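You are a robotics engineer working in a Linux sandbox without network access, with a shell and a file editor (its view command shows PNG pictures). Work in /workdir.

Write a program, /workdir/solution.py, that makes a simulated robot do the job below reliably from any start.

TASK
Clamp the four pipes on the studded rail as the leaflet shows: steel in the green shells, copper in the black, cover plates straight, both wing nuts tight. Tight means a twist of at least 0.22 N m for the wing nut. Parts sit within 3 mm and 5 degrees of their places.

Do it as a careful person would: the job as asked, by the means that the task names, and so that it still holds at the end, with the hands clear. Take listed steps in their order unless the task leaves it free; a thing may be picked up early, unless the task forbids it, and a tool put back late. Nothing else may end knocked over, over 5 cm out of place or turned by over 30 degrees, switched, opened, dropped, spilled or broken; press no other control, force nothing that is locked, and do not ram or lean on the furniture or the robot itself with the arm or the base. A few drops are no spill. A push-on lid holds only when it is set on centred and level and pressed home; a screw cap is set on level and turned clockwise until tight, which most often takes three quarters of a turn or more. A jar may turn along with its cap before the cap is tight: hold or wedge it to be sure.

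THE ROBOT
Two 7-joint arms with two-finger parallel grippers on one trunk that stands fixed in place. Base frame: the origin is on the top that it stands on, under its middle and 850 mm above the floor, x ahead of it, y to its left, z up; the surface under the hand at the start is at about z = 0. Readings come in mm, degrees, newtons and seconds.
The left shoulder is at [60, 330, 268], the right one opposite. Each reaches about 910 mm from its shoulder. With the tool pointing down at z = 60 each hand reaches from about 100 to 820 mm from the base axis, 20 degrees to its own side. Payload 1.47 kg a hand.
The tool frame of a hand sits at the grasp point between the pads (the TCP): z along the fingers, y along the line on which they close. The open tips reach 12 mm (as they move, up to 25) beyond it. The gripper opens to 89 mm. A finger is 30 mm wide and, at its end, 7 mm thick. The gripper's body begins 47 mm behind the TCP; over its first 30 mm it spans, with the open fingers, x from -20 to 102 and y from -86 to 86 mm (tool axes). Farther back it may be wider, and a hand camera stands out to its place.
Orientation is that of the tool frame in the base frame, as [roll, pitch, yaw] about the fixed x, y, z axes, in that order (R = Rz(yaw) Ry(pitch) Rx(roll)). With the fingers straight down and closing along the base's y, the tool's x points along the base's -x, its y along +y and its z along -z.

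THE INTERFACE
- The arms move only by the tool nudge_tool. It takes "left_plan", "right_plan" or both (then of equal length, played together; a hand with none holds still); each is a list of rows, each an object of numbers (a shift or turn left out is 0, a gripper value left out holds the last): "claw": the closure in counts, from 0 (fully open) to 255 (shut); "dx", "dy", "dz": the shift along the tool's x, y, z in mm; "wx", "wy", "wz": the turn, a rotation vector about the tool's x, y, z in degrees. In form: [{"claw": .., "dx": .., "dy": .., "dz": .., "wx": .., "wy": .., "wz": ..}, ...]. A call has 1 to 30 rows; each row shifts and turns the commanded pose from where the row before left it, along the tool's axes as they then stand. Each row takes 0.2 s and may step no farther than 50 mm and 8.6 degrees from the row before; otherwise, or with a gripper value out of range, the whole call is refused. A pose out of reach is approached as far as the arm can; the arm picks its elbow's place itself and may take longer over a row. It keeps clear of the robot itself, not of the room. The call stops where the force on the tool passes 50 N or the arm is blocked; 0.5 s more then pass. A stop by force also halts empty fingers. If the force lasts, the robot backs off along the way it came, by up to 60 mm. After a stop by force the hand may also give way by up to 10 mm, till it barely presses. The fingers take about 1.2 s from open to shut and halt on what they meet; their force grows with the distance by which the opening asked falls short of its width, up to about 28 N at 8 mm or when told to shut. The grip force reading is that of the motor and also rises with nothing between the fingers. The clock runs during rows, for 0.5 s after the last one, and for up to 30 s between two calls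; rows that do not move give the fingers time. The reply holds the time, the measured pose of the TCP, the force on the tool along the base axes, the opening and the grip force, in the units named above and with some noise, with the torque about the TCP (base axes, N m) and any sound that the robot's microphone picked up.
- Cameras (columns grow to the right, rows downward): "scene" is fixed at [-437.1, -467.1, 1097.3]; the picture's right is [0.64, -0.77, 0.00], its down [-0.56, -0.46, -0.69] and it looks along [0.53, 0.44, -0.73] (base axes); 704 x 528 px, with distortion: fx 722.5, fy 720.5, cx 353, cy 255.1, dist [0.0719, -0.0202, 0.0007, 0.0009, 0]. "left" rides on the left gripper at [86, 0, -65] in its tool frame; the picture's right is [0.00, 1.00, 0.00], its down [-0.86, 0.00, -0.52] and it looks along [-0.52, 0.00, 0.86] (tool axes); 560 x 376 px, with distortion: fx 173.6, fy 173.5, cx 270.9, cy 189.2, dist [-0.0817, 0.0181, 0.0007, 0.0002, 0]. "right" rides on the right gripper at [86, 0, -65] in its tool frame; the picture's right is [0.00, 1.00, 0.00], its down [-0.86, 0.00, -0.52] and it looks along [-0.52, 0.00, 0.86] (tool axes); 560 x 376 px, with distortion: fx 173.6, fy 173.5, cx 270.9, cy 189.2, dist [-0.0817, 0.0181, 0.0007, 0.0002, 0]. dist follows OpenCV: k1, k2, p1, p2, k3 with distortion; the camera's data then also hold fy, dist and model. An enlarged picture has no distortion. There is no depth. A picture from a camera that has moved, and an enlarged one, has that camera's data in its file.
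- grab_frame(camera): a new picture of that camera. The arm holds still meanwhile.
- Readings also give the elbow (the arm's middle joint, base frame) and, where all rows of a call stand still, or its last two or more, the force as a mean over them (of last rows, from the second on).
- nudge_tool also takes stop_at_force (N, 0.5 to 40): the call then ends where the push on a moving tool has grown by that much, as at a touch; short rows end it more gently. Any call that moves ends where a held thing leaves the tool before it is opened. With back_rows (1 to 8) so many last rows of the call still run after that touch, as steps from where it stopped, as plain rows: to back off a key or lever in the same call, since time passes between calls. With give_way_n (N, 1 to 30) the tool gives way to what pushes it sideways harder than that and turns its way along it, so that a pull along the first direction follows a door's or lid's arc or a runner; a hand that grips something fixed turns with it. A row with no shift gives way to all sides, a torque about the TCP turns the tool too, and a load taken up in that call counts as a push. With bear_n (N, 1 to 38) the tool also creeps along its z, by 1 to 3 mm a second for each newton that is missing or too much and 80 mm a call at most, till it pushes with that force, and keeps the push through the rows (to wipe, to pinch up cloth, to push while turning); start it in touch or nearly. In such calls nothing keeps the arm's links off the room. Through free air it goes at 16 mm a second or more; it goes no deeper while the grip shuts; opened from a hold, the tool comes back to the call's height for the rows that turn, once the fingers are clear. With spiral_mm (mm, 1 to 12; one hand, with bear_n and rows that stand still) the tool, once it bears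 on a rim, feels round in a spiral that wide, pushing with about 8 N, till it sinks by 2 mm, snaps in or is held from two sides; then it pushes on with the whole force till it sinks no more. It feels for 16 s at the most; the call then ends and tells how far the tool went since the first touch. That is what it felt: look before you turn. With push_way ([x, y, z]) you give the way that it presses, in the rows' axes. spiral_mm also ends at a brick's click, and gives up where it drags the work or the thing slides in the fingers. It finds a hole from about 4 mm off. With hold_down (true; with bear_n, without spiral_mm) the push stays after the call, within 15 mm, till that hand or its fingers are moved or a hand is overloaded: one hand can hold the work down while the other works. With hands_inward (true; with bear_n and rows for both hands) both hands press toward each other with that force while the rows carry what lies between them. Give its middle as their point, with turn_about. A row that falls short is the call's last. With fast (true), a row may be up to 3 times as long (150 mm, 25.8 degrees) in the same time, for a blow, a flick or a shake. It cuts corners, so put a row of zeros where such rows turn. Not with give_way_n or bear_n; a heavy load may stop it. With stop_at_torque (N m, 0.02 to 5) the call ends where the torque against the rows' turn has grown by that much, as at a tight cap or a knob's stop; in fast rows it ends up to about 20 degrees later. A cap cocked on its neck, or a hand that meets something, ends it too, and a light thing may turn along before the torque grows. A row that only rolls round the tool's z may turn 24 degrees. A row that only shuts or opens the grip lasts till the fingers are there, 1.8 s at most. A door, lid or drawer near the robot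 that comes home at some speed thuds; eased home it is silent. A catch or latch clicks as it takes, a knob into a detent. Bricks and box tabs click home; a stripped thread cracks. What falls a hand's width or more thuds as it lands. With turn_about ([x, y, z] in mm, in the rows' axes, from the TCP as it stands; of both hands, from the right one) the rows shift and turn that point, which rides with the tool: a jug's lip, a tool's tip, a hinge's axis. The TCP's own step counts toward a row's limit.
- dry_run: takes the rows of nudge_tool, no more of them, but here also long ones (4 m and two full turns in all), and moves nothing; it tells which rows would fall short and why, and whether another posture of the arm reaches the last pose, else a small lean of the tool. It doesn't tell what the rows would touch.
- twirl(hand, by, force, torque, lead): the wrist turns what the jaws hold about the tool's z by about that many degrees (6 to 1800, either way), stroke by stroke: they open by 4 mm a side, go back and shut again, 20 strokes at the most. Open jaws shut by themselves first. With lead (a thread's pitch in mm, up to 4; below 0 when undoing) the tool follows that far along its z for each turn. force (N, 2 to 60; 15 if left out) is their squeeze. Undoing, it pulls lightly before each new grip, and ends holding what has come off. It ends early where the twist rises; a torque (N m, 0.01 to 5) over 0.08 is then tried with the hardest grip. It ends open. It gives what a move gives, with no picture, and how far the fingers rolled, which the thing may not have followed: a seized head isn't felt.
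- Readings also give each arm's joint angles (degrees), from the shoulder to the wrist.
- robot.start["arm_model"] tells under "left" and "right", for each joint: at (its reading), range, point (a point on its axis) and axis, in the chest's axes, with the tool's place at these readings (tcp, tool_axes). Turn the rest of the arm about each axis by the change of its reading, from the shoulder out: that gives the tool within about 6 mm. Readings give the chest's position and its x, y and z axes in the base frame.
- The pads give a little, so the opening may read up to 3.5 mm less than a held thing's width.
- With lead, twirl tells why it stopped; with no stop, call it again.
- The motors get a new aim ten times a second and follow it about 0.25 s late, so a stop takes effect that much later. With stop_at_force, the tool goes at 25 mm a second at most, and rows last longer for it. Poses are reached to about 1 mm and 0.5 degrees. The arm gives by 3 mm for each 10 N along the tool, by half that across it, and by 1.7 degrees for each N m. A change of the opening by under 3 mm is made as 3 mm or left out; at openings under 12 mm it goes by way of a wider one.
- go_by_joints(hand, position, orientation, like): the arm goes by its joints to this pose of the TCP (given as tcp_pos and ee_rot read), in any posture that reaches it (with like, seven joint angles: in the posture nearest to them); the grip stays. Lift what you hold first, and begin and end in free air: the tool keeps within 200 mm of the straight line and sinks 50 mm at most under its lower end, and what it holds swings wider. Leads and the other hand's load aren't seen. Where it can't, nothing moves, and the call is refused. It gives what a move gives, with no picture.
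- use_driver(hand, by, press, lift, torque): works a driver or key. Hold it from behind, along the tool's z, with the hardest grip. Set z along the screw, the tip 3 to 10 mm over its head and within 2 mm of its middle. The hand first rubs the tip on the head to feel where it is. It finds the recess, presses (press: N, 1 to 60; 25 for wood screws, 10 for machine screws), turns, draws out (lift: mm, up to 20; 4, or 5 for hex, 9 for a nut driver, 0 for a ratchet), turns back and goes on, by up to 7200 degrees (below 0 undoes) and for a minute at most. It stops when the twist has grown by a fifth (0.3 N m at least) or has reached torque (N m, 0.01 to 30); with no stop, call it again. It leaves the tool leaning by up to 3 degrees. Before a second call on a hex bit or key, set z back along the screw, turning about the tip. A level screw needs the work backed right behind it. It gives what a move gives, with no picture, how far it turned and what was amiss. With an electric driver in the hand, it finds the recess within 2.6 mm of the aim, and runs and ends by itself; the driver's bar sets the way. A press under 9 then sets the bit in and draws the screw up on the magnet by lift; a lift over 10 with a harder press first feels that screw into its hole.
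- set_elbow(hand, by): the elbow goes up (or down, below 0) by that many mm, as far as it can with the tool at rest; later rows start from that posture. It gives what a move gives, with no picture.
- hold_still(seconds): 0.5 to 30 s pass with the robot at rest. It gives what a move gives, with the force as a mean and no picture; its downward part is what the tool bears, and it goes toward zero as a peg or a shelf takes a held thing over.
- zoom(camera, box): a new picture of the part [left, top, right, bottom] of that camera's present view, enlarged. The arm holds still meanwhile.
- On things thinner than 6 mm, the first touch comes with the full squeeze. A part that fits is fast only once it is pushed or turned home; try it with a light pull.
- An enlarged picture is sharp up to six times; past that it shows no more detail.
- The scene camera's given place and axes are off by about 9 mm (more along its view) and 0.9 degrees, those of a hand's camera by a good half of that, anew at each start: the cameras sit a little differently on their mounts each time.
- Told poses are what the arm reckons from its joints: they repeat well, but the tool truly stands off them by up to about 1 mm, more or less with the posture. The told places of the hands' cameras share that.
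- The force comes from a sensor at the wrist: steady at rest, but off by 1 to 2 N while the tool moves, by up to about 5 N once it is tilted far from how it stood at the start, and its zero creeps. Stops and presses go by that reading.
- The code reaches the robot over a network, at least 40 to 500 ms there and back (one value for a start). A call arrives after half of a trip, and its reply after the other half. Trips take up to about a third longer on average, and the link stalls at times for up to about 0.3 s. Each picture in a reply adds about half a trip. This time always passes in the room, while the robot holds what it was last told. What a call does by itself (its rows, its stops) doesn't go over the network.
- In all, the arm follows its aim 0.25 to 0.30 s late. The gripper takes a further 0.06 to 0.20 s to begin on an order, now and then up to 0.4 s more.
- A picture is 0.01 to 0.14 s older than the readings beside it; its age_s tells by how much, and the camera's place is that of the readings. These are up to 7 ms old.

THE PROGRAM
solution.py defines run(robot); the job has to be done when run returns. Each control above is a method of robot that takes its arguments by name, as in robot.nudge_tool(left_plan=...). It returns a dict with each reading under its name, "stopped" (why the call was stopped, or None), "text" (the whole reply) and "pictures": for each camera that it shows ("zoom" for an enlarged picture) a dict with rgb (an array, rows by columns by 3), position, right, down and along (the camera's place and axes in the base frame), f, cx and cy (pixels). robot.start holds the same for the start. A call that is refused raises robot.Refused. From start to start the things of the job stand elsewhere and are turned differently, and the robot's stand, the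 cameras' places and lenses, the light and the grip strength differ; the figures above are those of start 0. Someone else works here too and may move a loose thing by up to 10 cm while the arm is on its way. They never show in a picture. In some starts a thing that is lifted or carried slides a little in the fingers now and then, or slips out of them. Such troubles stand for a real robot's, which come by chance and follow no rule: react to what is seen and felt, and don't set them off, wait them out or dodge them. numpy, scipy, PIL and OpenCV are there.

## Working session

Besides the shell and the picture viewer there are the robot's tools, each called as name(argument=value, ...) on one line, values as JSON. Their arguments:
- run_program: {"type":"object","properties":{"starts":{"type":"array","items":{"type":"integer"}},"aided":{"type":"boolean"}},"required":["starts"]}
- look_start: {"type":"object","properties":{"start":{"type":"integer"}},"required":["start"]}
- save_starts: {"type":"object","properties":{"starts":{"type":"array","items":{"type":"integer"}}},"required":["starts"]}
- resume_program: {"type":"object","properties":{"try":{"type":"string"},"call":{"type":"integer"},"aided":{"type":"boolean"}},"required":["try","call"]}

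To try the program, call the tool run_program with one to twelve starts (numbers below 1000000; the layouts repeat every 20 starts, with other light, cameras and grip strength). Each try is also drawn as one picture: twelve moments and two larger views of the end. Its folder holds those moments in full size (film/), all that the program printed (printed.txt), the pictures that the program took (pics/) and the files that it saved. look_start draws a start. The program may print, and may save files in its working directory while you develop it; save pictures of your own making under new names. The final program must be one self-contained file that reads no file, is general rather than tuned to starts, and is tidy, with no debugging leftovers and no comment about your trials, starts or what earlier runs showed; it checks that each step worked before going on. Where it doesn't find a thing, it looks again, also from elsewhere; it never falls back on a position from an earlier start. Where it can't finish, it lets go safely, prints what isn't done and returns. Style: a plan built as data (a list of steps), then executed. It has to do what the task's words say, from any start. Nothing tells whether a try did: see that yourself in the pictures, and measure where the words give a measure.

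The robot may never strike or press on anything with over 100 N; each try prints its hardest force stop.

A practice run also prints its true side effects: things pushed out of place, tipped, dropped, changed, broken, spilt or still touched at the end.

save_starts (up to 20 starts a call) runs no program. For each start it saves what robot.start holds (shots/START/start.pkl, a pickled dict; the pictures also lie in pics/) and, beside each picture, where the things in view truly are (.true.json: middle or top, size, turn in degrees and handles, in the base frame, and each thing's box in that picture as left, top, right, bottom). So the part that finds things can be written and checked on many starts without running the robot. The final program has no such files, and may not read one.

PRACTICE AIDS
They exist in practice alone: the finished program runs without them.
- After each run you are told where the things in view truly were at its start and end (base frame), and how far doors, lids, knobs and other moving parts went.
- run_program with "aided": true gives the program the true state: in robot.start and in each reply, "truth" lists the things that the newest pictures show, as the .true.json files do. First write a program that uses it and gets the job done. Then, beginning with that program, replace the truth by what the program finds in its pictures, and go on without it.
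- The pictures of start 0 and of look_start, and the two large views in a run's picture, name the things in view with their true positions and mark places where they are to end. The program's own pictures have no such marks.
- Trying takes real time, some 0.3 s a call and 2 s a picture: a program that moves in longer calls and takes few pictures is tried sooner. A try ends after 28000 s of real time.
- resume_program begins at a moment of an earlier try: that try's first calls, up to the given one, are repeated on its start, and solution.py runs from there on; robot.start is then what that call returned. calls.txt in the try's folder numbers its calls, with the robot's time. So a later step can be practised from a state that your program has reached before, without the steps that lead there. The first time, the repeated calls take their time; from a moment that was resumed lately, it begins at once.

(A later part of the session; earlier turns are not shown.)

```bash
cd /workdir && cat dev/hook.py dev/stopnut.py dev/mk.sh dev/off.py dev/load.py dev/fake.py
```

```text
# ======== development hooks
import pickle, time, inspect
np.set_printoptions(precision=2,suppress=True,linewidth=170)
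LOG={'n':0,'label':'','truth':None,'calls':0}
_view_init=View.__init__
def _saving_init(self,picture,hand):
    _view_init(self,picture,hand)
    fr=inspect.stack(0)[2]; L=fr.frame.f_locals; cell=hand.cell
    if fr.function.startswith('<') or fr.function=='look_at': fr=inspect.stack(0)[3]; L=fr.frame.f_locals
    kind=L.get('kind') or getattr(L.get('part'),'kind',None)
    LOG['n']+=1; self.name='v%03d_%s%s'%(LOG['n'],fr.function.replace('_',''),'-'+hand.side[0]+('-'+kind.name.split()[0] if kind and fr.function!='survey' else ''))
    extra={k:L[k] for k in('point','radius','spot') if k in L}
    if 'part' in L and L['part'] in cell.parts: extra['part']=cell.parts.index(L['part'])
    pickle.dump(dict(png=cv2.imencode('.png',self.rgb)[1].tobytes(),f=self.focal,cx=self.centre[0],cy=self.centre[1],tool=self.tool,gap=self.gap,side=hand.side,camera=hand.camera,truth=LOG['truth'],extra=extra,rail=cell.rail,board=cell.board,robot=cell.robot_solids(),call=LOG['calls'],joints=[h.joints for h in cell.hands],parts=[(p.kind.name,p.pose,p.placed) for p in cell.parts],load=(hand.load.kind.name,hand.load_pose) if hand.load else None),open(self.name+'.pkl','wb'))
View.__init__=_saving_init
_call=Cell.call
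def _logging_call(self,control,**a):
    LOG['calls']+=1
    try: r=_call(self,control,**a)
    except Refusal as e: note('REFUSED',e,a,[h.joints for h in self.hands]); raise
    if r.get('truth') is not None: LOG['truth']=r['truth']
    return r
Cell.call=_logging_call
def note(*a): print(*a,file=open('log.txt','a'))
def things_of(t): return t['things'] if isinstance(t,dict) else t
_print=print
def print(*a,**k):
    if 'file' in k: return _print(*a,**k)
    note('##',round(LOG.get('t',0)),'call',LOG['calls'],*a)
    if not str(a[0]).startswith('Done'): _print(round(LOG.get('t',0)),*a)
def truth_near(kind,p):
    ts=[t for t in things_of(LOG['truth'] or []) if t['name'].split()[0]==kind.name.split()[0]]
    if not ts: return 'no truth'
    t=min(ts,key=lambda t:np.linalg.norm(np.array(t['centre'])-p)); return 'err %s (yaw %s tilt %s)'%((p-np.array(t['centre'])).round(1),t['yaw'],t['tilt'])
def yaw_of(P): return round(float(np.degrees(np.arctan2(P[1,0],P[0,0]))),1)
def wrap(name,after=None,before=None):
    f=globals()[name]
    def g(*a,**k):
        if before: before(*a,**k)
        r=f(*a,**k)
        if after: after(r,*a,**k)
        return r
    globals()[name]=g
def state(cell):
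    ix=lambda p: cell.parts.index(p) if p else None
    return dict(board=cell.board,rail=cell.rail,parts=[(p.kind.name,p.pose,p.placed) for p in cell.parts],hands=[(h.camera,h.aim,ix(h.load),h.load_pose,h.load_origin,h.load_seen) for h in cell.hands],reading={k:v for k,v in cell.reading.items() if k not in('pictures','truth')},start={k:(v if k!='pictures' else {c:{**p,'rgb':p['rgb'].shape} for c,p in v.items()}) for k,v in cell.robot.start.items() if k!='truth'},calls=LOG['calls'])
def save_state(cell,name): pickle.dump(state(cell),open('s%03d_%s.pkl'%(LOG['calls'],name),'wb'))
def f1(x): return np.round(x,1)
wrap('identify',lambda f,cell,views,kind,point,*a,**k: note('  identify',[v.name for v in views],(point-cell.board[:3,3]).round(),'->',f1(f.pose[:3,3]-cell.board[:3,3]),'yaw',yaw_of(f.pose),'up',f.pose[2,:3],'q %.2f'%f.quality,truth_near(kind,f.pose[:3,3])))
wrap('fit_on_rail',lambda f,cell,view,part,pose: note('  on rail',view.name,f1(untwist(inverse(pose)@f.pose)),'q %.2f'%f.quality,truth_near(part.kind,f.pose[:3,3])))
wrap('fit_rail',lambda f,cell,views,*a: note('  rail',[v.name for v in views],f1(f.pose[:3,3]),yaw_of(f.pose),'q %.2f'%f.quality))
wrap('take',None,lambda cell,part,c: note(' take',LOG['calls'],part.kind.name,f1(part.pose[:3,3]-cell.board[:3,3]),c.hand.side,'FINAL' if c.final else 'stage','w %.1f o %.0f'%(c.grip.width,c.opening),'at',f1(c.grip.pose[:3,3]+c.grip.pose[:3,2]*finger_reach(c.grip.width)),'lean %.0f -> %.0f'%(angle((part.pose@c.grip.pose)[:3,2],-UP),angle((c.goal@c.grip.pose)[:3,2],-UP)),'goal',f1(c.goal[:3,3]-cell.board[:3,3]),'tip %.0f'%angle(c.goal[:3,2],UP)))
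wrap('grasp',lambda r,hand,part,grip: note('  gap',hand.gap,'force',hand.read('force'),f1(untwist(hand.load_pose@grip.pose))))
wrap('seen_in_hand',lambda r,hand: note('  in hand',LOG['n'],f1(untwist(r@inverse(hand.load_pose))[3:]),f1(r[:3,3]-hand.load_pose[:3,3]),'gap',hand.gap,truth_near(hand.load.kind,(hand.pose@hand.load_pose)[:3,3])))
wrap('release',None,lambda hand: note('  release at',f1(untwist(inverse(hand.cell.rail)@hand.load.pose)[:3]),hand.read('force')))
wrap('choose_part',None,lambda cell,step: save_state(cell,'choose'))
_move=Hand.move
def _noting_move(self,control,**a):
    p,t=self.pose,self.cell.reading['time_s']
    try: return _move(self,control,**a)
    finally:
        r=self.cell.reading; LOG['t']=r['time_s']
        if r['stopped'] or 'bear_n' in a: note('    move',LOG['calls'],{k:v for k,v in a.items() if k in('bear_n','spiral_mm','stop_at_force','stop_at_torque')},f1(self.pose[:3,3]-p[:3,3]),'F',self.read('force'),'T',self.read('wrist_torque'),'%.1fs'%(r['time_s']-t),(r['stopped'] or '')[:70])
Hand.move=_noting_move
def restore_state(robot,S,fresh=True):
    """A cell in a saved state; the readings are the robot's if fresh."""
    now=robot.start; st=dict(S['start']); st['pictures']={c:{**p,'rgb':np.zeros(p['rgb'],np.uint8)} for c,p in st['pictures'].items()}
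    robot.start=st; cell=Cell(robot); cell.reading=now if fresh and 'left_tcp_pos' in now else S['reading']
    kinds={k.name:k for k in(GREEN,BLACK,STEEL,COPPER,PLATE,NUT)}
    cell.board,cell.rail=S['board'],S['rail']; cell.parts=[Part(kinds[n],P,pl) for n,P,pl in S['parts']]
    for h,(h.camera,h.aim,i,h.load_pose,h.load_origin,h.load_seen) in zip(cell.hands,S['hands']): h.load=None if i is None else cell.parts[i]
    LOG['calls']=S['calls']; return cell
class Halt(Exception): pass
def _halt(cell,carry,place):
    save_state(cell,'nut'); raise Halt
for _s in PLAN[-2:]: _s.mount=_halt
_run=run
def run(robot):
    w=time.time()
    try: _run(robot)
    except Halt: print('at the nut, call',LOG['calls'])
    print('wall',round(time.time()-w))
#!/bin/bash
cd /workdir; cat src/*.py "$@" > solution.py
exec(open('/workdir/dev/load.py').read()); exec(open('/workdir/dev/fake.py').read()); LOG={}
_h=open('/workdir/dev/hook.py').read(); exec(_h[_h.index('def restore_state'):])
import sys,glob,pickle,time,json,os
os.environ['OMP_NUM_THREADS']=os.environ['OPENBLAS_NUM_THREADS']='1'
sys.path.insert(0,'/workdir/dev')
for f in sorted(glob.glob('/workdir/src/*.py')): exec(compile(open(f).read(),f,'exec'))
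np.set_printoptions(precision=2,suppress=True,linewidth=170); cv2.setNumThreads(1)
exec(open('/workdir/dev/truth.py').read())
import lay
BYNAME={k.name:k for k in KINDS.values()}
class FakeCell(Cell):
    def __init__(s,d):
        s.rail,s.board,s.hands,s.d=d['rail'],d.get('board',d['rail']),[],d
        s.parts=[Part(BYNAME[n],P,pl) for n,P,pl in d['parts']]
    def robot_solids(s): return s.d.get('robot',[])
class FakeHand: pass
def loadview(f):
    d=pickle.load(open(f,'rb')); h=FakeHand(); h.side,h.camera,h.pose,h.gap,h.cell=d['side'],d['camera'],d['tool'],d['gap'],FakeCell(d)
    h.load,h.load_pose=(Part(BYNAME[d['load'][0]],np.eye(4)),d['load'][1]) if d.get('load') else (None,None)
    v=View(dict(rgb=cv2.imdecode(np.frombuffer(d['png'],np.uint8),1),f=d['f'],cx=d['cx'],cy=d['cy']),h); v.d=d; v.cell=h.cell; v.x=d['extra']; v.name=f.split('/')[-1][:-4]; v.file=f
    return v
def views(run,pat): return [loadview(f) for f in sorted(glob.glob(run+'/v*'+pat+'*.pkl'))]
def truths(run):
    k=int(run.rstrip('/').split('start')[-1])%20; ts=lay.things(k); rail=truth_rail(ts); return rail,[truth_part(t,rail) for t in ts]
def montage(ims,cols,scale=1,f='/workdir/v/a.png',names=None):
    ims=[cv2.resize(np.ascontiguousarray(i),None,fx=scale,fy=scale,interpolation=cv2.INTER_AREA) for i in ims]
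    h=max(i.shape[0] for i in ims); w=max(i.shape[1] for i in ims); rows=(len(ims)+cols-1)//cols
    m=np.zeros((h*rows,w*cols,3),np.uint8)
    for k,i in enumerate(ims):
        if i.ndim==2: i=np.dstack([i]*3)
        i=np.ascontiguousarray(i.astype(np.uint8))
        if names: cv2.putText(i,names[k],(3,11),0,.4,(255,0,0),1)
        m[k//cols*h:k//cols*h+i.shape[0],k%cols*w:k%cols*w+i.shape[1]]=i
    cv2.imwrite(f,m[...,::-1])
def overlay(v,items,k=1,colour=(255,0,255),im=None):
    im=cv2.resize(v.rgb,None,fx=k,fy=k,interpolation=cv2.INTER_CUBIC) if im is None else im
    for it in items:
        o=it if isinstance(it,Outline) else Outline(v,it[0],inverse(v.camera)@it[1],v.fingers())
        for p,r in zip(o.pixels,o.rim):
            p=(p+.5)*k-.5
            if 0<=p[0]<im.shape[1]-1 and 0<=p[1]<im.shape[0]-1: cv2.circle(im,(int(round(p[0])),int(round(p[1]))),1,colour if r else (0,255,255),-1)
    return im
import lay
class Fake:
    class Refused(Exception): pass
    def __init__(s,k):
        s.start=pickle.load(open(f'/workdir/shots/{k}/start.pkl','rb')); s.start['truth']=lay.things(k); s.r={k:v for k,v in s.start.items() if k not in('pictures','truth')}
        s.ch={h:Chain(s.start['arm_model'][h],shift(*s.start['chest position']),h=='left') for h in('left','right')}; s.n=0; s.verbose=False
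    def set(s,h,q):
        T=s.ch[h].tool(q); s.r=dict(s.r); s.r[h+'_joint angles']=list(q); s.r[h+'_tcp_pos']=list(T[:3,3]); s.r[h+'_ee_rot']=list(Rotation.from_matrix(T[:3,:3]).as_euler('xyz',degrees=True)); s.r['stopped']=None; s.r['text']=''
        return s.r
    def go_by_joints(s,hand,position,orientation,like):
        s.r['time_s']+=1+np.abs(np.array(like)-s.r[hand+'_joint angles']).max()/45
        if s.verbose: print('   go',hand,np.round(position),np.round(like))
        return s.set(hand,like)
    def nudge_tool(s,left_plan=None,right_plan=None,**o):
        h='left' if left_plan else 'right'; q=np.array(s.r[h+'_joint angles']); T=s.ch[h].tool(q)
        for r in left_plan or right_plan:
            T=T@twist([r.get(k,0) for k in('dx','dy','dz','wx','wy','wz')]); q=s.ch[h].solve(T,[q])[0][0]
            if 'claw' in r: s.r[h+'_finger_gap']=float(np.interp(r['claw'],CLAWS[::-1],GAPS[::-1])) if r['claw']<255 else LOG.get('width',0)
        return s.set(h,q)
    def zoom(s,camera,box): return dict(pictures=dict(zoom=dict(rgb=np.zeros((375,560,3),np.uint8),f=500,cx=280,cy=187)))

def restore(v,k):
    """A cell on the stand-in in the state of a saved view."""
    robot=Fake(k); cell=Cell(robot); cell.board,cell.rail,cell.parts=v.cell.board,v.cell.rail,v.cell.parts
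    for i,h in enumerate(cell.hands):
        if 'joints' in v.d: q=v.d['joints'][i]
        else:
            B=np.array([p[:3,3] for p,_ in v.d['robot'][20*i:20*i+20]])
            if h.side==v.hand.side:
                Q,ok=h.chain.solve(v.tool,USUAL_POSTURE+50*np.random.default_rng(1).normal(0,1,(1500,7))); Q=Q[ok&(h.chain.slack(Q)>0)]
                e=np.abs(h.chain.balls(Q)[0][:,:20]-B).max((1,2)); q=Q[e.argmin()]
            else: q=PARKED
        cell.reading=robot.set(h.side,q); h.aim=h.pose
    return robot,cell
def why(h,q):
    c,r=h.balls(np.array([q]),h.body()); link=np.r_[h.chain.ball_link,np.full(len(h.body()),7)]; m,far,near=link>1,link>4,link<3
    oc,orr=h.other.balls(h.other.joints[None],h.other.body())
    return 'bench %.0f other %.0f mast %.0f self %.0f slack %.0f'%((distance_to_boxes(c[:,m],h.cell.solids())-r[m]).min(),distance_between_balls(c,r,oc[0],orr)[0],distance_between_balls(c[:,m],r[m],MAST_BALLS[:,:3],MAST_BALLS[:,3])[0],distance_between_balls(c[:,far],r[far],c[:,near],r[near])[0],h.chain.slack(q))
def offline(f,k=0):
    S=pickle.load(open(f,'rb')); robot=Fake(k); cell=restore_state(robot,S,False); robot.r=dict(S['reading']); return cell
```

```bash
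cd /workdir && cat runs/018_start45/log.txt | cut -c1-210 | head -230
```

```text
  rail ['v006_findrail-r', 'v007_findrail-r'] [285.6 101.4  -0.6] -0.4 q 0.48
  rail ['v006_findrail-r', 'v007_findrail-r'] [285.6 101.4  -0.5] -0.4 q 0.47
  identify ['v009_examine-r-cover'] [ 154. -265.   23.] -> [ 151.1 -266.3   23.4] yaw -0.3 up [-0. -0.  1.] q 0.61 err [-0.2  1.  -0.6] (yaw -90.0 tilt 0)
  identify ['v010_examine-r-cover'] [ 154. -330.   23.] -> [ 150.9 -331.4   23.4] yaw -0.3 up [-0. -0.  1.] q 0.63 err [-0.4  0.9 -0.6] (yaw -90.0 tilt 0)
  identify ['v011_examine-r-black'] [  68. -392.   20.] -> [  51.5 -391.1   19.3] yaw 179.8 up [-0.  0. -1.] q 0.73 err [-0.8  1.2  0.2] (yaw -90.0 tilt 180)
  identify ['v012_examine-r-black'] [ 236. -219.   20.] -> [ 239.  -198.8   19.3] yaw -0.3 up [ 0.  0. -1.] q -0.05 err [215.7 -33.5   0.3] (yaw -159.0 tilt 0)
  identify ['v013_examine-r-black'] [  65. -323.   20.] -> [  51.7 -321.3   19.3] yaw -0.1 up [ 0. -0. -1.] q 0.63 err [-0.6  1.   0.3] (yaw -90.0 tilt 180)
  identify ['v014_examine-r-black'] [ 167. -215.   20.] -> [ 144.3 -195.6   22.9] yaw -0.5 up [ 0.01 -0.38 -0.92] q 0.20 err [120.9 -30.2   3.9] (yaw -159.0 tilt 0)
  identify ['v015_examine-r-wing'] [ 242. -237.   20.] -> [ 241.3 -240.    20. ] yaw -32.9 up [-0.  1. -0.] q 0.57 err [ 0.   1.3 -0. ] (yaw -33.0 tilt 90)
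  identify ['v016_examine-r-wing'] [ 182. -393.   20.] -> [ 182.  -391.3   20. ] yaw -176.5 up [ 0.  1. -0.] q 0.71 err [-0.3  0.  -0. ] (yaw -175.0 tilt 90)
  identify ['v018_examine-r-green'] [ -49. -392.   20.] -> [ -48.2 -391.3   21. ] yaw 179.8 up [-0. -0. -1.] q 0.85 err [ 0.4  1.  -0. ] (yaw -90.0 tilt 180)
  identify ['v019_examine-r-green'] [ -49. -251.   20.] -> [ -47.9 -251.3   21. ] yaw -0.2 up [0. 0. 1.] q 0.75 err [ 0.8  1.  -0. ] (yaw -90.0 tilt 0)
  identify ['v020_examine-r-green'] [ -49. -323.   20.] -> [ -48.1 -321.4   21. ] yaw 179.8 up [-0.  0. -1.] q 0.98 err [ 0.6  1.  -0. ] (yaw -90.0 tilt 180)
  identify ['v021_examine-r-black'] [ 90. -62.  20.] -> [ 71.1 -62.3  46. ] yaw -4.4 up [-1. -0. -0.] q 0.08 err [ 47.7 103.   27. ] (yaw -159.0 tilt 0)
  identify ['v022_examine-r-black'] [  24. -164.   20.] -> [  24.6 -164.3   19.2] yaw 111.1 up [-0. -0.  1.] q 0.69 err [1.3 1.  0.2] (yaw -159.0 tilt 0)
  identify ['v023_examine-r-black'] [ -84. -104.   20.] -> [-87.3 -83.9  19.2] yaw 77.1 up [ 0. -0.  1.] q 0.60 err [1.4 1.4 0.2] (yaw -13.0 tilt 0)
  identify ['v025_examine-r-green'] [-99.  61.  20.] -> [-112.    68.1   19.9] yaw 156.3 up [-0.24 -0.09  0.97] q 0.69 err [ 1.7 -0.6 -0.1] (yaw -112.0 tilt 15)
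  identify ['v027_examine-l-copper'] [ 56. 354.  29.] -> [ 51.6 352.2  29. ] yaw 0.8 up [0. 0. 1.] q 0.29 err [0.3 0.5 0. ] (yaw 0.0 tilt 0)
  identify ['v028_examine-l-copper'] [ 56. 404.  29.] -> [ 51.4 406.5  29. ] yaw 3.5 up [0. 0. 1.] q 0.30 err [0.1 4.8 0. ] (yaw 0.0 tilt 0)
  identify ['v029_examine-l-steel'] [ 56. 245.  33.] -> [ 51.5 237.5  32.5] yaw -2.5 up [0. 0. 1.] q 0.31 err [ 0.2 -5.2  0.5] (yaw 0.0 tilt 0)
  identify ['v030_examine-l-steel'] [ 56. 301.  33.] -> [ 51.6 300.9  32.5] yaw 1.8 up [0. 0. 1.] q 0.30 err [0.3 2.2 0.5] (yaw 0.0 tilt 0)
 take 43 green shell [ -44.8 -250.4   21. ] right FINAL w 30.0 o 46 at [0.  0.  2.1] lean 0 -> 0 goal [  0.5  62.5 125. ] tip 0
  identify ['v031_remeasure-r-green'] [ -45. -250.   21.] -> [ -45.7 -250.5   21. ] yaw 179.8 up [ 0. -0.  1.] q 0.71 err [-0.1  0.9 -0. ] (yaw -90.0 tilt 0)
  gap 29.9 force [ 0.  -0.3  0.1] [-0.1  0.  -0.4  0.   0.   0. ]
  in hand 32 [-0.1  0.2  0.1] [ 0.  -0.   0.2] gap 29.9 err [-0.1  1.4  0. ] (yaw -90.0 tilt 0)
  in hand 33 [-0.  -0.2  0.1] [-0.3 -0.   0.5] gap 29.9 err [ 0.2  1.1 -0.5] (yaw 90.0 tilt 1)
    move 57 {'bear_n': 4} [-0.4  0.3 -5. ] F [-1.9 -2.1  4.9] T [-0.1  -0.06  0.01] 2.0s 
    move 58 {'bear_n': 5, 'spiral_mm': 4} [ -1.1  -2.7 -74.2] F [-0.6 -1.3 -0.9] T [-0.01 -0.06  0.  ] 8.5s 
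    move 59 {'bear_n': 4} [-0.1  0.2 -2. ] F [-0.9 -2.4  3.2] T [-0.05  0.09  0.04] 1.8s 
    move 60 {'bear_n': 4} [-0.1 -0.1  0. ] F [-0.2 -0.6  2.9] T [0.   0.02 0.02] 1.6s 
  release at [ -0.6  61.7 127.2] [-0.2 -0.6  2.9]
  rail ['v034_measuremounted-r-green'] [286.  100.7  -0. ] -0.5 q 0.34
  on rail v034_measuremounted-r-green [ 0.4  0.3 -0.  -0.   0.   0.4] q 0.53 err [ 1.1  0.8 -0. ] (yaw 90.0 tilt 0)
## 94 call 63 Done: green shell, grooves up, on the left stud
 take 63 green shell [-108.9   69.1   19.9] right FINAL w 30.0 o 46 at [0.  0.  2.1] lean 15 -> 0 goal [ -0.5 -62.5 125. ] tip 0
  identify ['v035_remeasure-r-green'] [-109.   69.   20.] -> [-110.8   69.8   19.7] yaw 156.6 up [-0.24 -0.1   0.97] q 0.79 err [-0.2  0.2 -0.3] (yaw -112.0 tilt 15)
  gap 29.9 force [-0.6 -0.6 -0.3] [ 0.1  0.  -0.3  0.  -0.1  0. ]
  in hand 36 [-0.1  0.3  0.2] [-0. -0. -0.] gap 29.9 err [-0.2  1.1 -0.3] (yaw -112.0 tilt 15)
  in hand 37 [-0.2  0.1  0.1] [-0.3 -0.   0.2] gap 29.9 err [ 0.2  0.6 -0.2] (yaw 90.0 tilt 0)
    move 78 {'bear_n': 4} [ -0.6  -0.5 -11.2] F [ 0.  -0.1 -0.5] T [ 0.   -0.01  0.01] 1.9s 
    move 79 {'bear_n': 4} [  0.3   0.4 -51.4] F [ 0.1 -0.3 -0.5] T [0.05 0.   0.01] 6.4s 
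    move 80 {'bear_n': 4} [ -0.3  -0.2 -20.6] F [-0.4 -0.1 -0.4] T [ 0.02 -0.07  0.01] 2.9s 
  release at [ -0.4 -62.8 125.8] [-0.4 -0.1 -0.4]
  rail ['v038_measuremounted-r-green'] [286.6 101.4   0. ] -0.2 q 0.36
  on rail v038_measuremounted-r-green [-0.9  0.3 -0.   0.  -0.  -0.1] q 0.56 err [0.4 1.2 0. ] (yaw 90.0 tilt 0)
## 132 call 83 Done: green shell, grooves up, on the right stud
 take 83 steel pipe [ 54.6 238.4  32.5] left FINAL w 25.0 o 41 at [ 0.   0.  -5.8] lean 0 -> 0 goal [ 24.   -0.2 134.3] tip 0
  identify ['v039_remeasure-l-steel'] [ 55. 238.  33.] -> [ 53.5 244.5  32.5] yaw 0.5 up [0. 0. 1.] q 0.83 err [-0.9  0.9  0.5] (yaw 0.0 tilt 0)
  gap 24.8 force [-0.8 -2.1  2.2] [ 0.1  0.  -0.3  0.  -0.1  0. ]
  in hand 39 [0. 0. 0.] [0. 0. 0.] gap 24.8 err [-0.9  0.4  0.5] (yaw 0.0 tilt 1)
  in hand 39 [0. 0. 0.] [0. 0. 0.] gap 24.8 err [-0.4 -0.1 -0.6] (yaw 89.0 tilt 1)
    move 95 {'stop_at_force': 3} [  0.1  -0.1 -12. ] F [ 0.  -0.3 -1.5] T [0.05 0.   0.  ] 2.6s stopped in row 8 (left hand): the force on the tool changed by as much
  release at [ 23.8  -0.1 134.3] [ 0.  -0.3 -1.5]
  rail ['v040_measuremounted-l-steel'] [284.2 100.4  -0. ] 0.2 q 0.37
  on rail v040_measuremounted-l-steel [ 0.8  1.1  0.   0.  -0.   0.6] q 1.59 err [-3.   0.3  0.3] (yaw 90.0 tilt 1)
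## 158 call 98 Done: far steel pipe
 take 98 steel pipe [ 54.7 301.8  32.5] left FINAL w 25.0 o 41 at [ 0.   0.  -5.8] lean 0 -> 0 goal [-24.    0.2 134.3] tip 0
  identify ['v041_remeasure-l-steel'] [ 55. 302.  33.] -> [ 53.9 299.1  32.5] yaw -0.2 up [0. 0. 1.] q 0.78 err [-0.5 -0.5  0.5] (yaw 0.0 tilt 0)
  gap 24.8 force [-0.2 -0.5  0.3] [ 0.3  0.  -0.2  0.  -0.1  0. ]
  in hand 41 [0. 0. 0.] [0. 0. 0.] gap 24.8 err [-0.5 -0.5  0.5] (yaw 0.0 tilt 0)
  in hand 41 [0. 0. 0.] [0. 0. 0.] gap 24.8 err [-0.5  0.2 -0.1] (yaw -90.0 tilt 0)
    move 111 {'stop_at_force': 3} [ -0.4   0.  -12.9] F [-0.1 -0.3 -1.8] T [0.05 0.01 0.01] 2.5s stopped in row 8 (left hand): the force on the tool changed by as much
  release at [-24.4   0.2 134.3] [-0.1 -0.3 -1.8]
  rail ['v042_measuremounted-l-steel'] [284.4 100.   -0. ] 0.6 q 0.38
  on rail v042_measuremounted-l-steel [-2.1  1.1  0.   0.  -0.  -0.9] q 1.64 err [-0.5 -0.1  0.3] (yaw -90.0 tilt 1)
  gap 24.8 force [-2.5 -0.4  0.2] [-0.3  0.  -0.8  0.   0.   0. ]
    move 120 {'stop_at_force': 3} [-0.1  0.1 -0.4] F [-0.2 -0.1  0.2] T [ 0.01  0.01 -0.07] 1.4s stopped in row 2 (left hand): the force on the tool changed by as much
  release at [-24.8  -2.4 134.3] [-0.2 -0.1  0.2]
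  rail ['v043_measuremounted-l-steel'] [284.2 100.4  -0. ] 0.6 q 0.42
  on rail v043_measuremounted-l-steel [-1.7  1.3  0.  -0.   0.  -0.9] q 1.62 err [-0.3  0.4  0.3] (yaw -90.0 tilt 0)
## 196 call 123 Done: near steel pipe
 take 123 green shell [ -45.2 -390.4   21. ] left FINAL w 30.0 o 46 at [-0.   0.   0.2] lean 0 -> 0 goal [  0.5  62.5 143.3] tip 180
  identify ['v044_remeasure-l-green'] [ -45. -390.   21.] -> [ -46.9 -390.    21. ] yaw 0.0 up [-0. -0. -1.] q 0.89 err [-1.3  1.4 -0. ] (yaw -90.0 tilt 180)
  gap 29.9 force [-0.1 -0.6 -0.1] [-0.3  0.  -0.2  0.   0.1  0. ]
  in hand 45 [-0.1  0.3 -0.2] [-0.8  0.1  1. ] gap 29.9 err [-1.3  0.7 -0. ] (yaw -90.0 tilt 180)
  in hand 46 [-0.1  0.1 -0.1] [-0.9  0.   1.2] gap 29.9 err [-0.3 -0.   0.8] (yaw 90.0 tilt 180)
    move 135 {'bear_n': 4} [ 0.4 -1.2 -6.2] F [ 0.3 -2.3  2.9] T [-0.05  0.05  0.  ] 2.0s 
    move 136 {'bear_n': 5, 'spiral_mm': 4} [ -0.1   0.  -47.3] F [-0.8 -5.   1.5] T [-0.06  0.03  0.  ] 12.7s 
    move 137 {'bear_n': 4} [ -0.4  -0.2 -11.8] F [ 0.1 -0.8 -0.2] T [0.04 0.05 0.  ] 2.4s 
  release at [ -0.7  61.4 144.1] [ 0.1 -0.8 -0.2]
  rail ['v047_measuremounted-l-green'] [285.5  99.8   0. ] -0.0 q 0.41
  on rail v047_measuremounted-l-green [-0.5 -0.5  0.   0.   0.   0.3] q 0.68 err [ 0.1 -0.1  0.3] (yaw 90.0 tilt 180)
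## 235 call 140 Done: green shell, grooves down, on the left stud
 take 140 green shell [ -45.  -320.4   21. ] left FINAL w 30.0 o 46 at [-0.   0.   0.2] lean 0 -> 0 goal [ -0.5 -62.5 143.3] tip 180
  identify ['v048_remeasure-l-green'] [ -45. -320.   21.] -> [ -45.6 -320.9   21. ] yaw -0.0 up [ 0.  0. -1.] q 0.93 err [-0.   0.5 -0. ] (yaw -90.0 tilt 180)
  gap 29.9 force [ 0.6 -0.3  0.1] [ 0.3  0.  -0.6  0.  -0.   0. ]
  in hand 49 [-0.   0.1 -0. ] [-0.8  0.   0.8] gap 29.9 err [-0.   0.5 -0. ] (yaw -90.0 tilt 180)
  in hand 50 [-0.  -0.1 -0.1] [-0.8  0.1  0.7] gap 29.9 err [ 0.2  0.7 -0.4] (yaw -90.0 tilt 180)
    move 153 {'bear_n': 4} [-0.1 -0.3 -9.5] F [ 0.5 -0.3  0. ] T [0.05 0.06 0.  ] 1.9s 
    move 154 {'bear_n': 4} [ -0.2   0.  -37.5] F [ 0.5 -0.5 -0.1] T [ 0.08  0.06 -0.01] 5.2s 
    move 155 {'bear_n': 4} [  0.4  -0.1 -16.5] F [ 0.3 -0.4  0. ] T [0.05 0.04 0.  ] 2.7s 
  release at [  0.6 -62.8 145.4] [ 0.3 -0.4  0. ]
  rail ['v051_measuremounted-l-green'] [285.3 100.6  -0. ] -0.0 q 0.34
  on rail v051_measuremounted-l-green [-0.1  0.5  0.  -0.  -0.   0. ] q 0.69 err [-0.7  0.6  0.3] (yaw -90.0 tilt 180)
## 270 call 158 Done: green shell, grooves down, on the right stud
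 take 158 black shell [  27.7 -163.4   19.2] right FINAL w 30.0 o 46 at [ 0.  0. -2.] lean 0 -> 0 goal [  0.5  62.5 159.5] tip 0
  identify ['v052_remeasure-r-black'] [  28. -163.   19.] -> [  27.2 -164.    19.2] yaw 111.2 up [-0. -0.  1.] q 0.71 err [0.8 0.4 0.2] (yaw -159.0 tilt 0)
    move 165 {'stop_at_force': 5} [ 0.  -0.3 -7. ] F [-0.4 -0.8  0.3] T [ 0.12 -0.06  0.01] 1.5s stopped in row 4 (right hand): the force on the tool changed by as muc
## 284 call 166 black shell, grooves up, on the left stud: the fingers did not get hold of the black shell
 take 166 black shell [  27.2 -164.    19.2] right FINAL w 30.0 o 46 at [ 0.  0. -2.] lean 0 -> 0 goal [  0.5  62.5 159.5] tip 0
  identify ['v053_remeasure-r-black'] [  27. -164.   19.] -> [  27.6 -163.9   19.2] yaw 111.2 up [-0. -0.  1.] q 0.71 err [1.2 0.5 0.2] (yaw -159.0 tilt 0)
    move 170 {'stop_at_force': 5} [ 0.3  0.6 -6.9] F [-0.5 -0.5  0.1] T [ 0.08 -0.1  -0.01] 1.5s stopped in row 4 (right hand): the force on the tool changed by as muc
## 290 call 171 black shell, grooves up, on the left stud: the fingers did not get hold of the black shell
 take 171 black shell [  27.6 -163.9   19.2] right FINAL w 30.0 o 46 at [ 0.  0. -2.] lean 0 -> 0 goal [  0.5  62.5 159.5] tip 0
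  identify ['v054_remeasure-r-black'] [  28. -164.   19.] -> [  27.3 -164.    19.2] yaw 111.2 up [-0. -0.  1.] q 0.71 err [0.9 0.4 0.2] (yaw -159.0 tilt 0)
    move 175 {'stop_at_force': 5} [ 0.4  0.7 -7.2] F [-0.6 -1.1  0.3] T [ 0.16 -0.08  0.01] 1.4s stopped in row 4 (right hand): the force on the tool changed by as muc
## 297 call 176 black shell, grooves up, on the left stud: the fingers did not get hold of the black shell
 take 176 black shell [  27.3 -164.    19.2] right FINAL w 30.0 o 46 at [ 0.  0. -2.] lean 0 -> 0 goal [  0.5  62.5 159.5] tip 0
  identify ['v055_remeasure-r-black'] [  27. -164.   19.] -> [  27.2 -163.7   19.2] yaw 111.2 up [-0. -0.  1.] q 0.71 err [0.8 0.7 0.2] (yaw -159.0 tilt 0)
    move 180 {'stop_at_force': 5} [ 0.1  0.3 -7.2] F [-0.2 -0.8  0.2] T [ 0.16 -0.05 -0.01] 1.5s stopped in row 4 (right hand): the force on the tool changed by as muc
## 304 call 181 black shell, grooves up, on the left stud: the fingers did not get hold of the black shell
 take 181 black shell [  27.2 -163.7   19.2] right FINAL w 30.0 o 46 at [ 0.  0. -2.] lean 0 -> 0 goal [  0.5  62.5 159.5] tip 0
  identify ['v056_remeasure-r-black'] [  27. -164.   19.] -> [  27.4 -163.9   19.2] yaw 111.2 up [-0. -0.  1.] q 0.71 err [1.  0.5 0.2] (yaw -159.0 tilt 0)
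    move 185 {'stop_at_force': 5} [-0.2  0.2 -6.6] F [-0.6 -1.3  0.8] T [ 0.21 -0.06  0.01] 1.6s stopped in row 4 (right hand): the force on the tool changed by as muc
## 311 call 186 black shell, grooves up, on the left stud: the fingers did not get hold of the black shell
 take 186 black shell [  27.4 -163.9   19.2] right FINAL w 30.0 o 38 at [23.1  0.   4. ] lean 30 -> 30 goal [  0.5  62.5 159.5] tip 0
  identify ['v057_remeasure-r-black'] [  27. -164.   19.] -> [  27.9 -165.2   19.2] yaw 111.0 up [-0. -0.  1.] q 0.64 err [ 1.5 -0.8  0.2] (yaw -159.0 tilt 0)
    move 191 {'stop_at_force': 5} [ -4.5  11.1 -20.7] F [-0.2 -0.8 -0.4] T [ 0.11 -0.02 -0.02] 2.4s stopped in row 8 (right hand): the force on the tool changed by as muc
## 321 call 192 black shell, grooves up, on the left stud: the fingers did not get hold of the black shell
 take 192 black shell [  27.9 -165.2   19.2] right FINAL w 30.0 o 46 at [ 0.  0. -2.] lean 0 -> 0 goal [  0.5  62.5 159.5] tip 0
  identify ['v058_remeasure-r-black'] [  28. -165.   19.] -> [  27.5 -163.8   19.2] yaw 111.2 up [-0. -0.  1.] q 0.71 err [1.1 0.6 0.2] (yaw -159.0 tilt 0)
    move 197 {'stop_at_force': 5} [ 0.4  0.5 -7.5] F [-0.7 -0.9  0. ] T [ 0.14 -0.1   0.01] 1.5s stopped in row 4 (right hand): the force on the tool changed by as muc
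## 330 call 198 black shell, grooves up, on the left stud: the fingers did not get hold of the black shell
 take 198 black shell [  27.5 -163.8   19.2] right FINAL w 30.0 o 38 at [23.1  0.   4. ] lean 30 -> 30 goal [  0.5  62.5 159.5] tip 0
  identify ['v059_remeasure-r-black'] [  28. -164.   19.] -> [  27.5 -164.9   19.2] yaw 111.0 up [-0. -0.  1.] q 0.64 err [ 1.1 -0.5  0.2] (yaw -159.0 tilt 0)
    move 203 {'stop_at_force': 5} [ -5.1  14.7 -24.2] F [-0.6 -0.6 -0.3] T [ 0.08 -0.07 -0.03] 2.7s stopped in row 8 (right hand): the force on the tool changed by as muc
  gap 29.9 force [-0.1 -0.7 -0.2] [ 0.7  0.   1.3  0.  -0.1  0. ]
  in hand 60 [0.2 0.3 0.6] [-0.3  0.1  0.2] gap 29.9 err [ 0.5 -0.3  0.2] (yaw -159.0 tilt 0)
  in hand 61 [0.2 0.2 0.6] [-0.4  0.1  0.2] gap 29.9 err [ 0.2  0.5 -0.1] (yaw -91.0 tilt 0)
    move 212 {'bear_n': 4} [  0.2  -0.4 -10.2] F [ 0.  -0.5 -0.7] T [ 0.05  0.03 -0.02] 2.0s 
    move 213 {'bear_n': 4} [ -0.2   0.3 -27.6] F [-0.2 -0.7 -0.6] T [ 0.08 -0.01 -0.03] 4.0s 
    move 214 {'bear_n': 4} [ 0.1  0.2 -9.8] F [-0.8 -1.9  3.8] T [ 0.02 -0.02  0.  ] 2.2s 
  release at [  0.2  62.1 159.2] [-0.8 -1.9  3.8]
  rail ['v062_measuremounted-r-black'] [285.6 100.6   0. ] -0.2 q 0.33
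  on rail v062_measuremounted-r-black [-0.5 -0.3 -0.  -0.   0.  -1.4] q 0.45 err [0.3 0.4 0.5] (yaw -91.0 tilt 0)
## 364 call 218 Done: black shell, grooves up, on the left stud
 take 218 black shell [-84.2 -83.   19.2] right FINAL w 68.0 o 84 at [ 0. 10. -2.] lean 0 -> 0 goal [ -0.5 -62.5 159.5] tip 0
  identify ['v063_remeasure-r-black'] [-84. -83.  19.] -> [-85.3 -83.6  19.2] yaw 76.8 up [0. 0. 1.] q 0.72 err [0.3 0.7 0.2] (yaw -13.0 tilt 0)
## 375 call 223 black shell, grooves up, on the right stud: the right arm did not get there: it fell short
 take 223 black shell [-85.3 -83.6  19.2] right FINAL w 68.0 o 84 at [ 0. 10. -2.] lean 0 -> 0 goal [ -0.5 -62.5 159.5] tip 0
  identify ['v064_remeasure-r-black'] [-85. -84.  19.] -> [-86.1 -83.5  19.2] yaw 76.8 up [0. 0. 1.] q 0.72 err [-0.5  0.9  0.2] (yaw -13.0 tilt 0)
    move 228 {'stop_at_force': 5} [ -0.1   0.2 -14.1] F [-1.1 -1.   0.4] T [ 0.11 -0.19 -0.01] 1.8s stopped in row 6 (right hand): the force on the tool changed by as muc
## 383 call 229 black shell, grooves up, on the right stud: the fingers did not get hold of the black shell
 take 229 black shell [-86.1 -83.5  19.2] right FINAL w 68.0 o 84 at [0.  0.  0.4] lean 0 -> 0 goal [ -0.5 -62.5 159.5] tip 0
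  identify ['v065_remeasure-r-black'] [-86. -84.  19.] -> [-85.3 -83.5  19.2] yaw 76.9 up [0. 0. 1.] q 0.74 err [0.3 0.9 0.2] (yaw -13.0 tilt 0)
    move 233 {'stop_at_force': 5} [-0.2  0.  -0.2] F [-1.  -0.3  0.1] T [ 0.06 -0.17  0.02] 1.2s stopped in row 2 (right hand): the force on the tool changed by as muc
## 390 call 234 black shell, grooves up, on the right stud: the fingers did not get hold of the black shell
 take 234 black shell [-85.3 -83.5  19.2] right FINAL w 68.0 o 84 at [ 0. 10. -2.] lean 0 -> 0 goal [ -0.5 -62.5 159.5] tip 0
  identify ['v066_remeasure-r-black'] [-85. -83.  19.] -> [-85.3 -83.5  19.2] yaw 76.8 up [0. 0. 1.] q 0.72 err [0.3 0.9 0.2] (yaw -13.0 tilt 0)
    move 238 {'stop_at_force': 5} [-1.2 -0.7 -0.1] F [-1.3 -1.3  1.6] T [ 0.14 -0.24 -0.03] 1.1s stopped in row 2 (right hand): the force on the tool changed by as muc
## 397 call 239 black shell, grooves up, on the right stud: the fingers did not get hold of the black shell
 take 239 black shell [-85.3 -83.5  19.2] right FINAL w 30.0 o 46 at [-22.9   0.    0.6] lean 15 -> 15 goal [ -0.5 -62.5 159.5] tip 0
  identify ['v067_remeasure-r-black'] [-85. -83.  19.] -> [-84.8 -83.2  19.3] yaw 76.9 up [-0. -0.  1.] q 0.66 err [0.8 1.2 0.3] (yaw -13.0 tilt 0)
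  gap 29.9 force [-0.3 -0.2 -0.5] [-0.1  0.   0.1  0.  -0.2  0. ]
  in hand 68 [-0.1  0.2  0.1] [-0.7  0.1 -0.2] gap 29.9 err [0.6 1.2 0.3] (yaw -13.0 tilt 0)
  in hand 69 [-0.   0.1  0.2] [-0.6  0.1 -0.1] gap 29.9 err [-0.1  1.  -0.6] (yaw 90.0 tilt 0)
    move 254 {'bear_n': 4} [ -0.3   0.1 -10.5] F [-0.5 -0.3 -0.4] T [ 0.02 -0.08  0.01] 2.0s 
    move 255 {'bear_n': 4} [  0.2   0.2 -28.1] F [-0.1 -0.3 -0.5] T [ 0.03 -0.02  0.  ] 4.0s 
    move 256 {'bear_n': 4} [  0.3   0.2 -10. ] F [-1.5 -2.2  5.2] T [-0.03 -0.01  0.02] 2.2s 
  release at [  0.2 -61.9 158.7] [-1.5 -2.2  5.2]
  rail ['v070_measuremounted-r-black'] [286.1 100.8  -0. ] 0.2 q 0.42
  on rail v070_measuremounted-r-black [ 0.5 -1.1 -0.   0.  -0.  -0.8] q 0.59 err [0.8 0.4 0.5] (yaw 90.0 tilt 0)
## 432 call 260 Done: black shell, grooves up, on the right stud
 take 260 copper pipe [ 54.7 353.1  29. ] left FINAL w 18.0 o 34 at [ 0.   0.  -5.8] lean 0 -> 0 goal [ 20.   -0.2 167.2] tip 0
  identify ['v071_remeasure-l-copper'] [ 55. 353.  29.] -> [ 53.9 353.1  29. ] yaw -0.5 up [0. 0. 1.] q 0.68 err [-0.5  0.5  0. ] (yaw 0.0 tilt 0)
  gap 17.7 force [ 0.2 -0.7  0.2] [ 0.4  0.  -0.4  0.  -0.1  0. ]
  in hand 71 [0. 0. 0.] [0. 0. 0.] gap 17.7 err [-0.5 -0.6  0. ] (yaw 0.0 tilt 0)
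  in hand 71 [0. 0. 0.] [0. 0. 0.] gap 17.7 err [-0.6 -0.5 -0.5] (yaw -90.0 tilt 0)
    move 272 {'stop_at_force': 3} [ -0.9   0.2 -11.5] F [-0.5 -0.3 -0.8] T [0.04 0.03 0.03] 2.5s stopped in row 8 (left hand): the force on the tool changed by as much
  release at [ 19.8   0.8 167.7] [-0.5 -0.3 -0.8]
  rail ['v072_measuremounted-l-copper'] [284.7 100.   -0. ] 0.3 q 0.30
  on rail v072_measuremounted-l-copper [-1.7 -0.6 -0.   0.   0.   0.3] q 1.39 err [-1.9  0.8  1.2] (yaw -90.0 tilt 0)
## 460 call 275 Done: far copper pipe
 take 275 copper pipe [ 54.5 407.5  29. ] left FINAL w 18.0 o 34 at [ 0.   0.  -5.8] lean 0 -> 0 goal [-20.    0.2 167.2] tip 0
  identify ['v073_remeasure-l-copper'] [ 55. 407.  29.] -> [ 54.1 402.1  29. ] yaw 0.2 up [0. 0. 1.] q 0.71 err [-0.3 -0.5  0. ] (yaw 0.0 tilt 0)
  gap 17.7 force [0.2 0.6 0.4] [-0.3  0.  -0.2  0.   0.1  0. ]
  in hand 73 [0. 0. 0.] [0. 0. 0.] gap 17.7 err [-0.3 -0.7  0. ] (yaw 0.0 tilt 0)
  in hand 73 [0. 0. 0.] [0. 0. 0.] gap 17.7 err [-0.4  0.1  0.3] (yaw -90.0 tilt 0)
    move 287 {'stop_at_force': 3} [ -0.3   0.3 -13.5] F [-0.5 -0.1  0.5] T [0.02 0.01 0.06] 2.6s stopped in row 8 (left hand): the force on the tool changed by as much
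  release at [-20.2  -0.2 166.3] [-0.5 -0.1  0.5]
  rail ['v074_measuremounted-l-copper'] [285.1 100.   -0. ] 0.2 q 0.33
  on rail v074_measuremounted-l-copper [-1.3 -0.6  0.   0.   0.   0.1] q 1.42 err [-1.4  0.2  1.2] (yaw -90.0 tilt 0)
## 484 call 290 Done: near copper pipe
 take 290 black shell [  54.6 -390.2   19.2] right FINAL w 68.0 o 84 at [0. 0. 2.] lean 0 -> 0 goal [  0.5  62.5 174.8] tip 180
  identify ['v075_remeasure-r-black'] [  55. -390.   19.] -> [  56.2 -391.    19.2] yaw 179.8 up [ 0.  0. -1.] q 0.81 err [0.8 0.4 0.2] (yaw -90.0 tilt 180)
  gap 68.1 force [ 0.  -0.2  0. ] [ 0.   0.  -0.5  0.  -0.3  0. ]
  in hand 76 [-0.1 -0.1  0.2] [-0.9  0.1  0.5] gap 68.1 err [0.6 0.4 0.2] (yaw -90.0 tilt 180)
  in hand 77 [-0.1  0.6  0.1] [-0.8  0.   0.3] gap 68.1 err [-0.   1.  -0.3] (yaw -90.0 tilt 180)
    move 304 {'bear_n': 4} [ -0.4  -0.7 -11.6] F [-0.9 -0.7 -0.9] T [ 0.06 -0.11  0.01] 2.0s 
    move 305 {'bear_n': 4} [  0.2  -0.2 -20.9] F [-0.3 -0.6 -0.6] T [ 0.08 -0.06  0.  ] 3.0s 
  release at [  0.   62.2 175.2] [-0.3 -0.6 -0.6]
  rail ['v078_measuremounted-r-black'] [285.3 101.4  -0. ] -0.1 q 0.31
  on rail v078_measuremounted-r-black [-0.6  0.5  0.   0.   0.   0.1] q 0.58 err [-0.   1.4  0.8] (yaw -90.0 tilt 180)
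## 516 call 308 Done: black shell, grooves down, on the left stud
 take 308 black shell [  54.8 -320.4   19.3] right FINAL w 68.0 o 84 at [0. 0. 2.] lean 0 -> 0 goal [ -0.5 -62.5 174.8] tip 180
  identify ['v079_remeasure-r-black'] [  55. -320.   19.] -> [  55.9 -321.4   19.3] yaw 179.7 up [-0. -0. -1.] q 0.81 err [ 0.5 -0.   0.3] (yaw -90.0 tilt 180)
  gap 68.1 force [-0.6  0.1 -0.2] [-0.2  0.  -0.   0.  -0.   0. ]
  in hand 80 [-0.  -0.   0.1] [-0.2  0.   0.5] gap 68.1 err [ 0.3 -0.   0.3] (yaw -90.0 tilt 180)
  in hand 81 [-0.1  0.8  0.1] [-0.3  0.   0.4] gap 68.1 err [0.4 0.2 0.8] (yaw -90.0 tilt 180)
    move 322 {'bear_n': 4} [  0.3   0.1 -10.4] F [-0.2 -0.6 -0.7] T [ 0.08 -0.05  0.  ] 2.0s 
    move 323 {'bear_n': 4} [  0.2  -0.2 -19.8] F [-0.3  0.  -0.3] T [-0.01 -0.11  0.01] 3.0s 
    move 324 {'bear_n': 4} [ 0.4  0.  -3.5] F [-1.1 -2.1  5.2] T [-0.01 -0.05  0.02] 1.6s 
  release at [  0.6 -62.3 173.7] [-1.1 -2.1  5.2]
  rail ['v082_measuremounted-r-black'] [286.5 101.5  -0. ] -0.5 q 0.33
  on rail v082_measuremounted-r-black [-0.2 -0.8  0.  -0.  -0.   0. ] q 0.70 err [0.7 0.7 0.8] (yaw -90.0 tilt 180)
## 546 call 327 Done: black shell, grooves down, on the right stud
 take 327 cover plate [ 154.  -330.5   23.4] right FINAL w 30.0 o 46 at [ 0.   0.  -2.4] lean 0 -> 0 goal [  0.5  62.5 184.6] tip 0
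  identify ['v083_remeasure-r-cover'] [ 154. -330.   23.] -> [ 155.1 -331.3   23.4] yaw -0.3 up [0. 0. 1.] q 0.62 err [ 0.7  0.1 -0.6] (yaw -90.0 tilt 0)
  gap 29.9 force [-0.4  0.1 -0.2] [-0.   0.  -0.1  0.   0.1  0. ]
  in hand 84 [-0.1  0.5  0.1] [-0.2 -0.  -0. ] gap 29.9 err [ 0.7  0.4 -0.6] (yaw -90.0 tilt 0)
  in hand 85 [ 0.1 -0.6  0.1] [-2.   0.   0.2] gap 29.9 err [ 0.1  0.3 -0.2] (yaw 89.0 tilt 0)
    move 342 {'bear_n': 4} [ 0.3 -0.7 -8.7] F [ 0.3 -0.5 -1.6] T [-0.01 -0.1   0.  ] 2.0s 
    move 343 {'bear_n': 5, 'spiral_mm': 4} [  4.7  -5.9 -11.1] F [-6.1  2.6  3.5] T [ 0.13 -0.07  0.  ] 18.4s 
  release at [  5.7  56.2 182.8] [-6.1  2.6  3.5]
## 595 call 345 cover plate on the left stud: the right arm did not get there: it fell short
 take 345 cover plate [ 154.2 -265.4   23.4] right stage w 66.0 o 82 at [ 0.   0.  -2.4] lean 0 -> 0 goal [  28.7 -385.1   14.5] tip 0
  identify ['v086_remeasure-r-cover'] [ 154. -265.   23.] -> [ 155.3 -266.3   23.4] yaw -0.1 up [ 0. -0.  1.] q 0.61 err [ 0.9  0.1 -0.6] (yaw -90.0 tilt 0)
## 610 call 351 cover plate on the left stud: the right arm did not get there: it fell short
 take 351 cover plate [ 155.3 -266.3   23.4] right stage w 66.0 o 82 at [ 0.   0.  -1.4] lean 0 -> 0 goal [ -15.8 -250.    14.5] tip 0
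  identify ['v087_remeasure-r-cover'] [ 155. -266.   23.] -> [ 155.4 -266.2   23.4] yaw -0.1 up [ 0. -0.  1.] q 0.61 err [ 1.   0.2 -0.6] (yaw -90.0 tilt 0)
## 618 call 355 cover plate on the left stud: the right arm did not get there: it fell short
 take 355 cover plate [ 155.4 -266.2   23.4] right stage w 66.0 o 82 at [ 0.   0.  -1.4] lean 0 -> 0 goal [ -15.8 -250.    14.5] tip 0
  identify ['v088_remeasure-r-cover'] [ 155. -266.   23.] -> [ 154.9 -266.    23.4] yaw -0.2 up [ 0. -0.  1.] q 0.61 err [ 0.5  0.4 -0.6] (yaw -90.0 tilt 0)
## 627 call 359 cover plate on the left stud: the right arm did not get there: it fell short
 take 359 cover plate [ 154.9 -266.    23.4] right stage w 66.0 o 82 at [ 0.   0.  -1.4] lean 0 -> 0 goal [ -15.8 -250.    14.5] tip 0
  identify ['v089_remeasure-r-cover'] [ 155. -266.   23.] -> [ 155.4 -266.4   23.5] yaw -0.2 up [ 0. -0.  1.] q 0.61 err [ 1.   0.  -0.5] (yaw -90.0 tilt 0)
## 636 call 363 cover plate on the left stud: the right arm did not get there: it fell short
 take 363 cover plate [ 155.4 -266.4   23.5] right stage w 66.0 o 82 at [ 0.   0.  -1.4] lean 0 -> 0 goal [ -15.8 -250.    14.5] tip 0
  identify ['v090_remeasure-r-cover'] [ 155. -266.   23.] -> [ 156.  -266.3   23.5] yaw -179.5 up [-0.  0.  1.] q 0.61 err [ 1.6  0.1 -0.5] (yaw -90.0 tilt 0)
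## 644 call 367 cover plate on the left stud: the right arm did not get there: it fell short
```

```bash
cd /workdir && ls runs/018_start45 | grep -v pkl; ls runs/018_start45/film | head -20; sed -n '163,168p;220,230p;343,352p' runs/018_start45/calls.txt | cut -c1-400
```

```text
calls.txt
film
film.png
log.txt
pics
printed.txt
solution.py
00_0s.png
01_24s.png
02_65s.png
03_94s.png
04_126s.png
05_178s.png
06_230s.png
07_321s.png
08_399s.png
09_495s.png
10_694s.png
11_735s.png
163 279.5 s zoom
164 281.5 s nudge_tool
165 283.0 s nudge_tool
166 284.2 s nudge_tool
167 285.6 s go_by_joints
168 285.8 s zoom
220 370.1 s go_by_joints
221 372.9 s go_by_joints
222 373.1 s zoom
223 375.1 s nudge_tool
224 376.8 s go_by_joints
225 377.9 s go_by_joints
226 378.3 s zoom
227 380.2 s nudge_tool
228 382.0 s nudge_tool
229 383.2 s nudge_tool
230 385.1 s go_by_joints
343 591.7 s nudge_tool
344 593.9 s nudge_tool
345 595.0 s nudge_tool
346 599.2 s nudge_tool
347 604.9 s go_by_joints
348 606.6 s go_by_joints
349 608.0 s go_by_joints
350 608.2 s zoom
351 609.9 s nudge_tool
352 614.1 s go_by_joints
```

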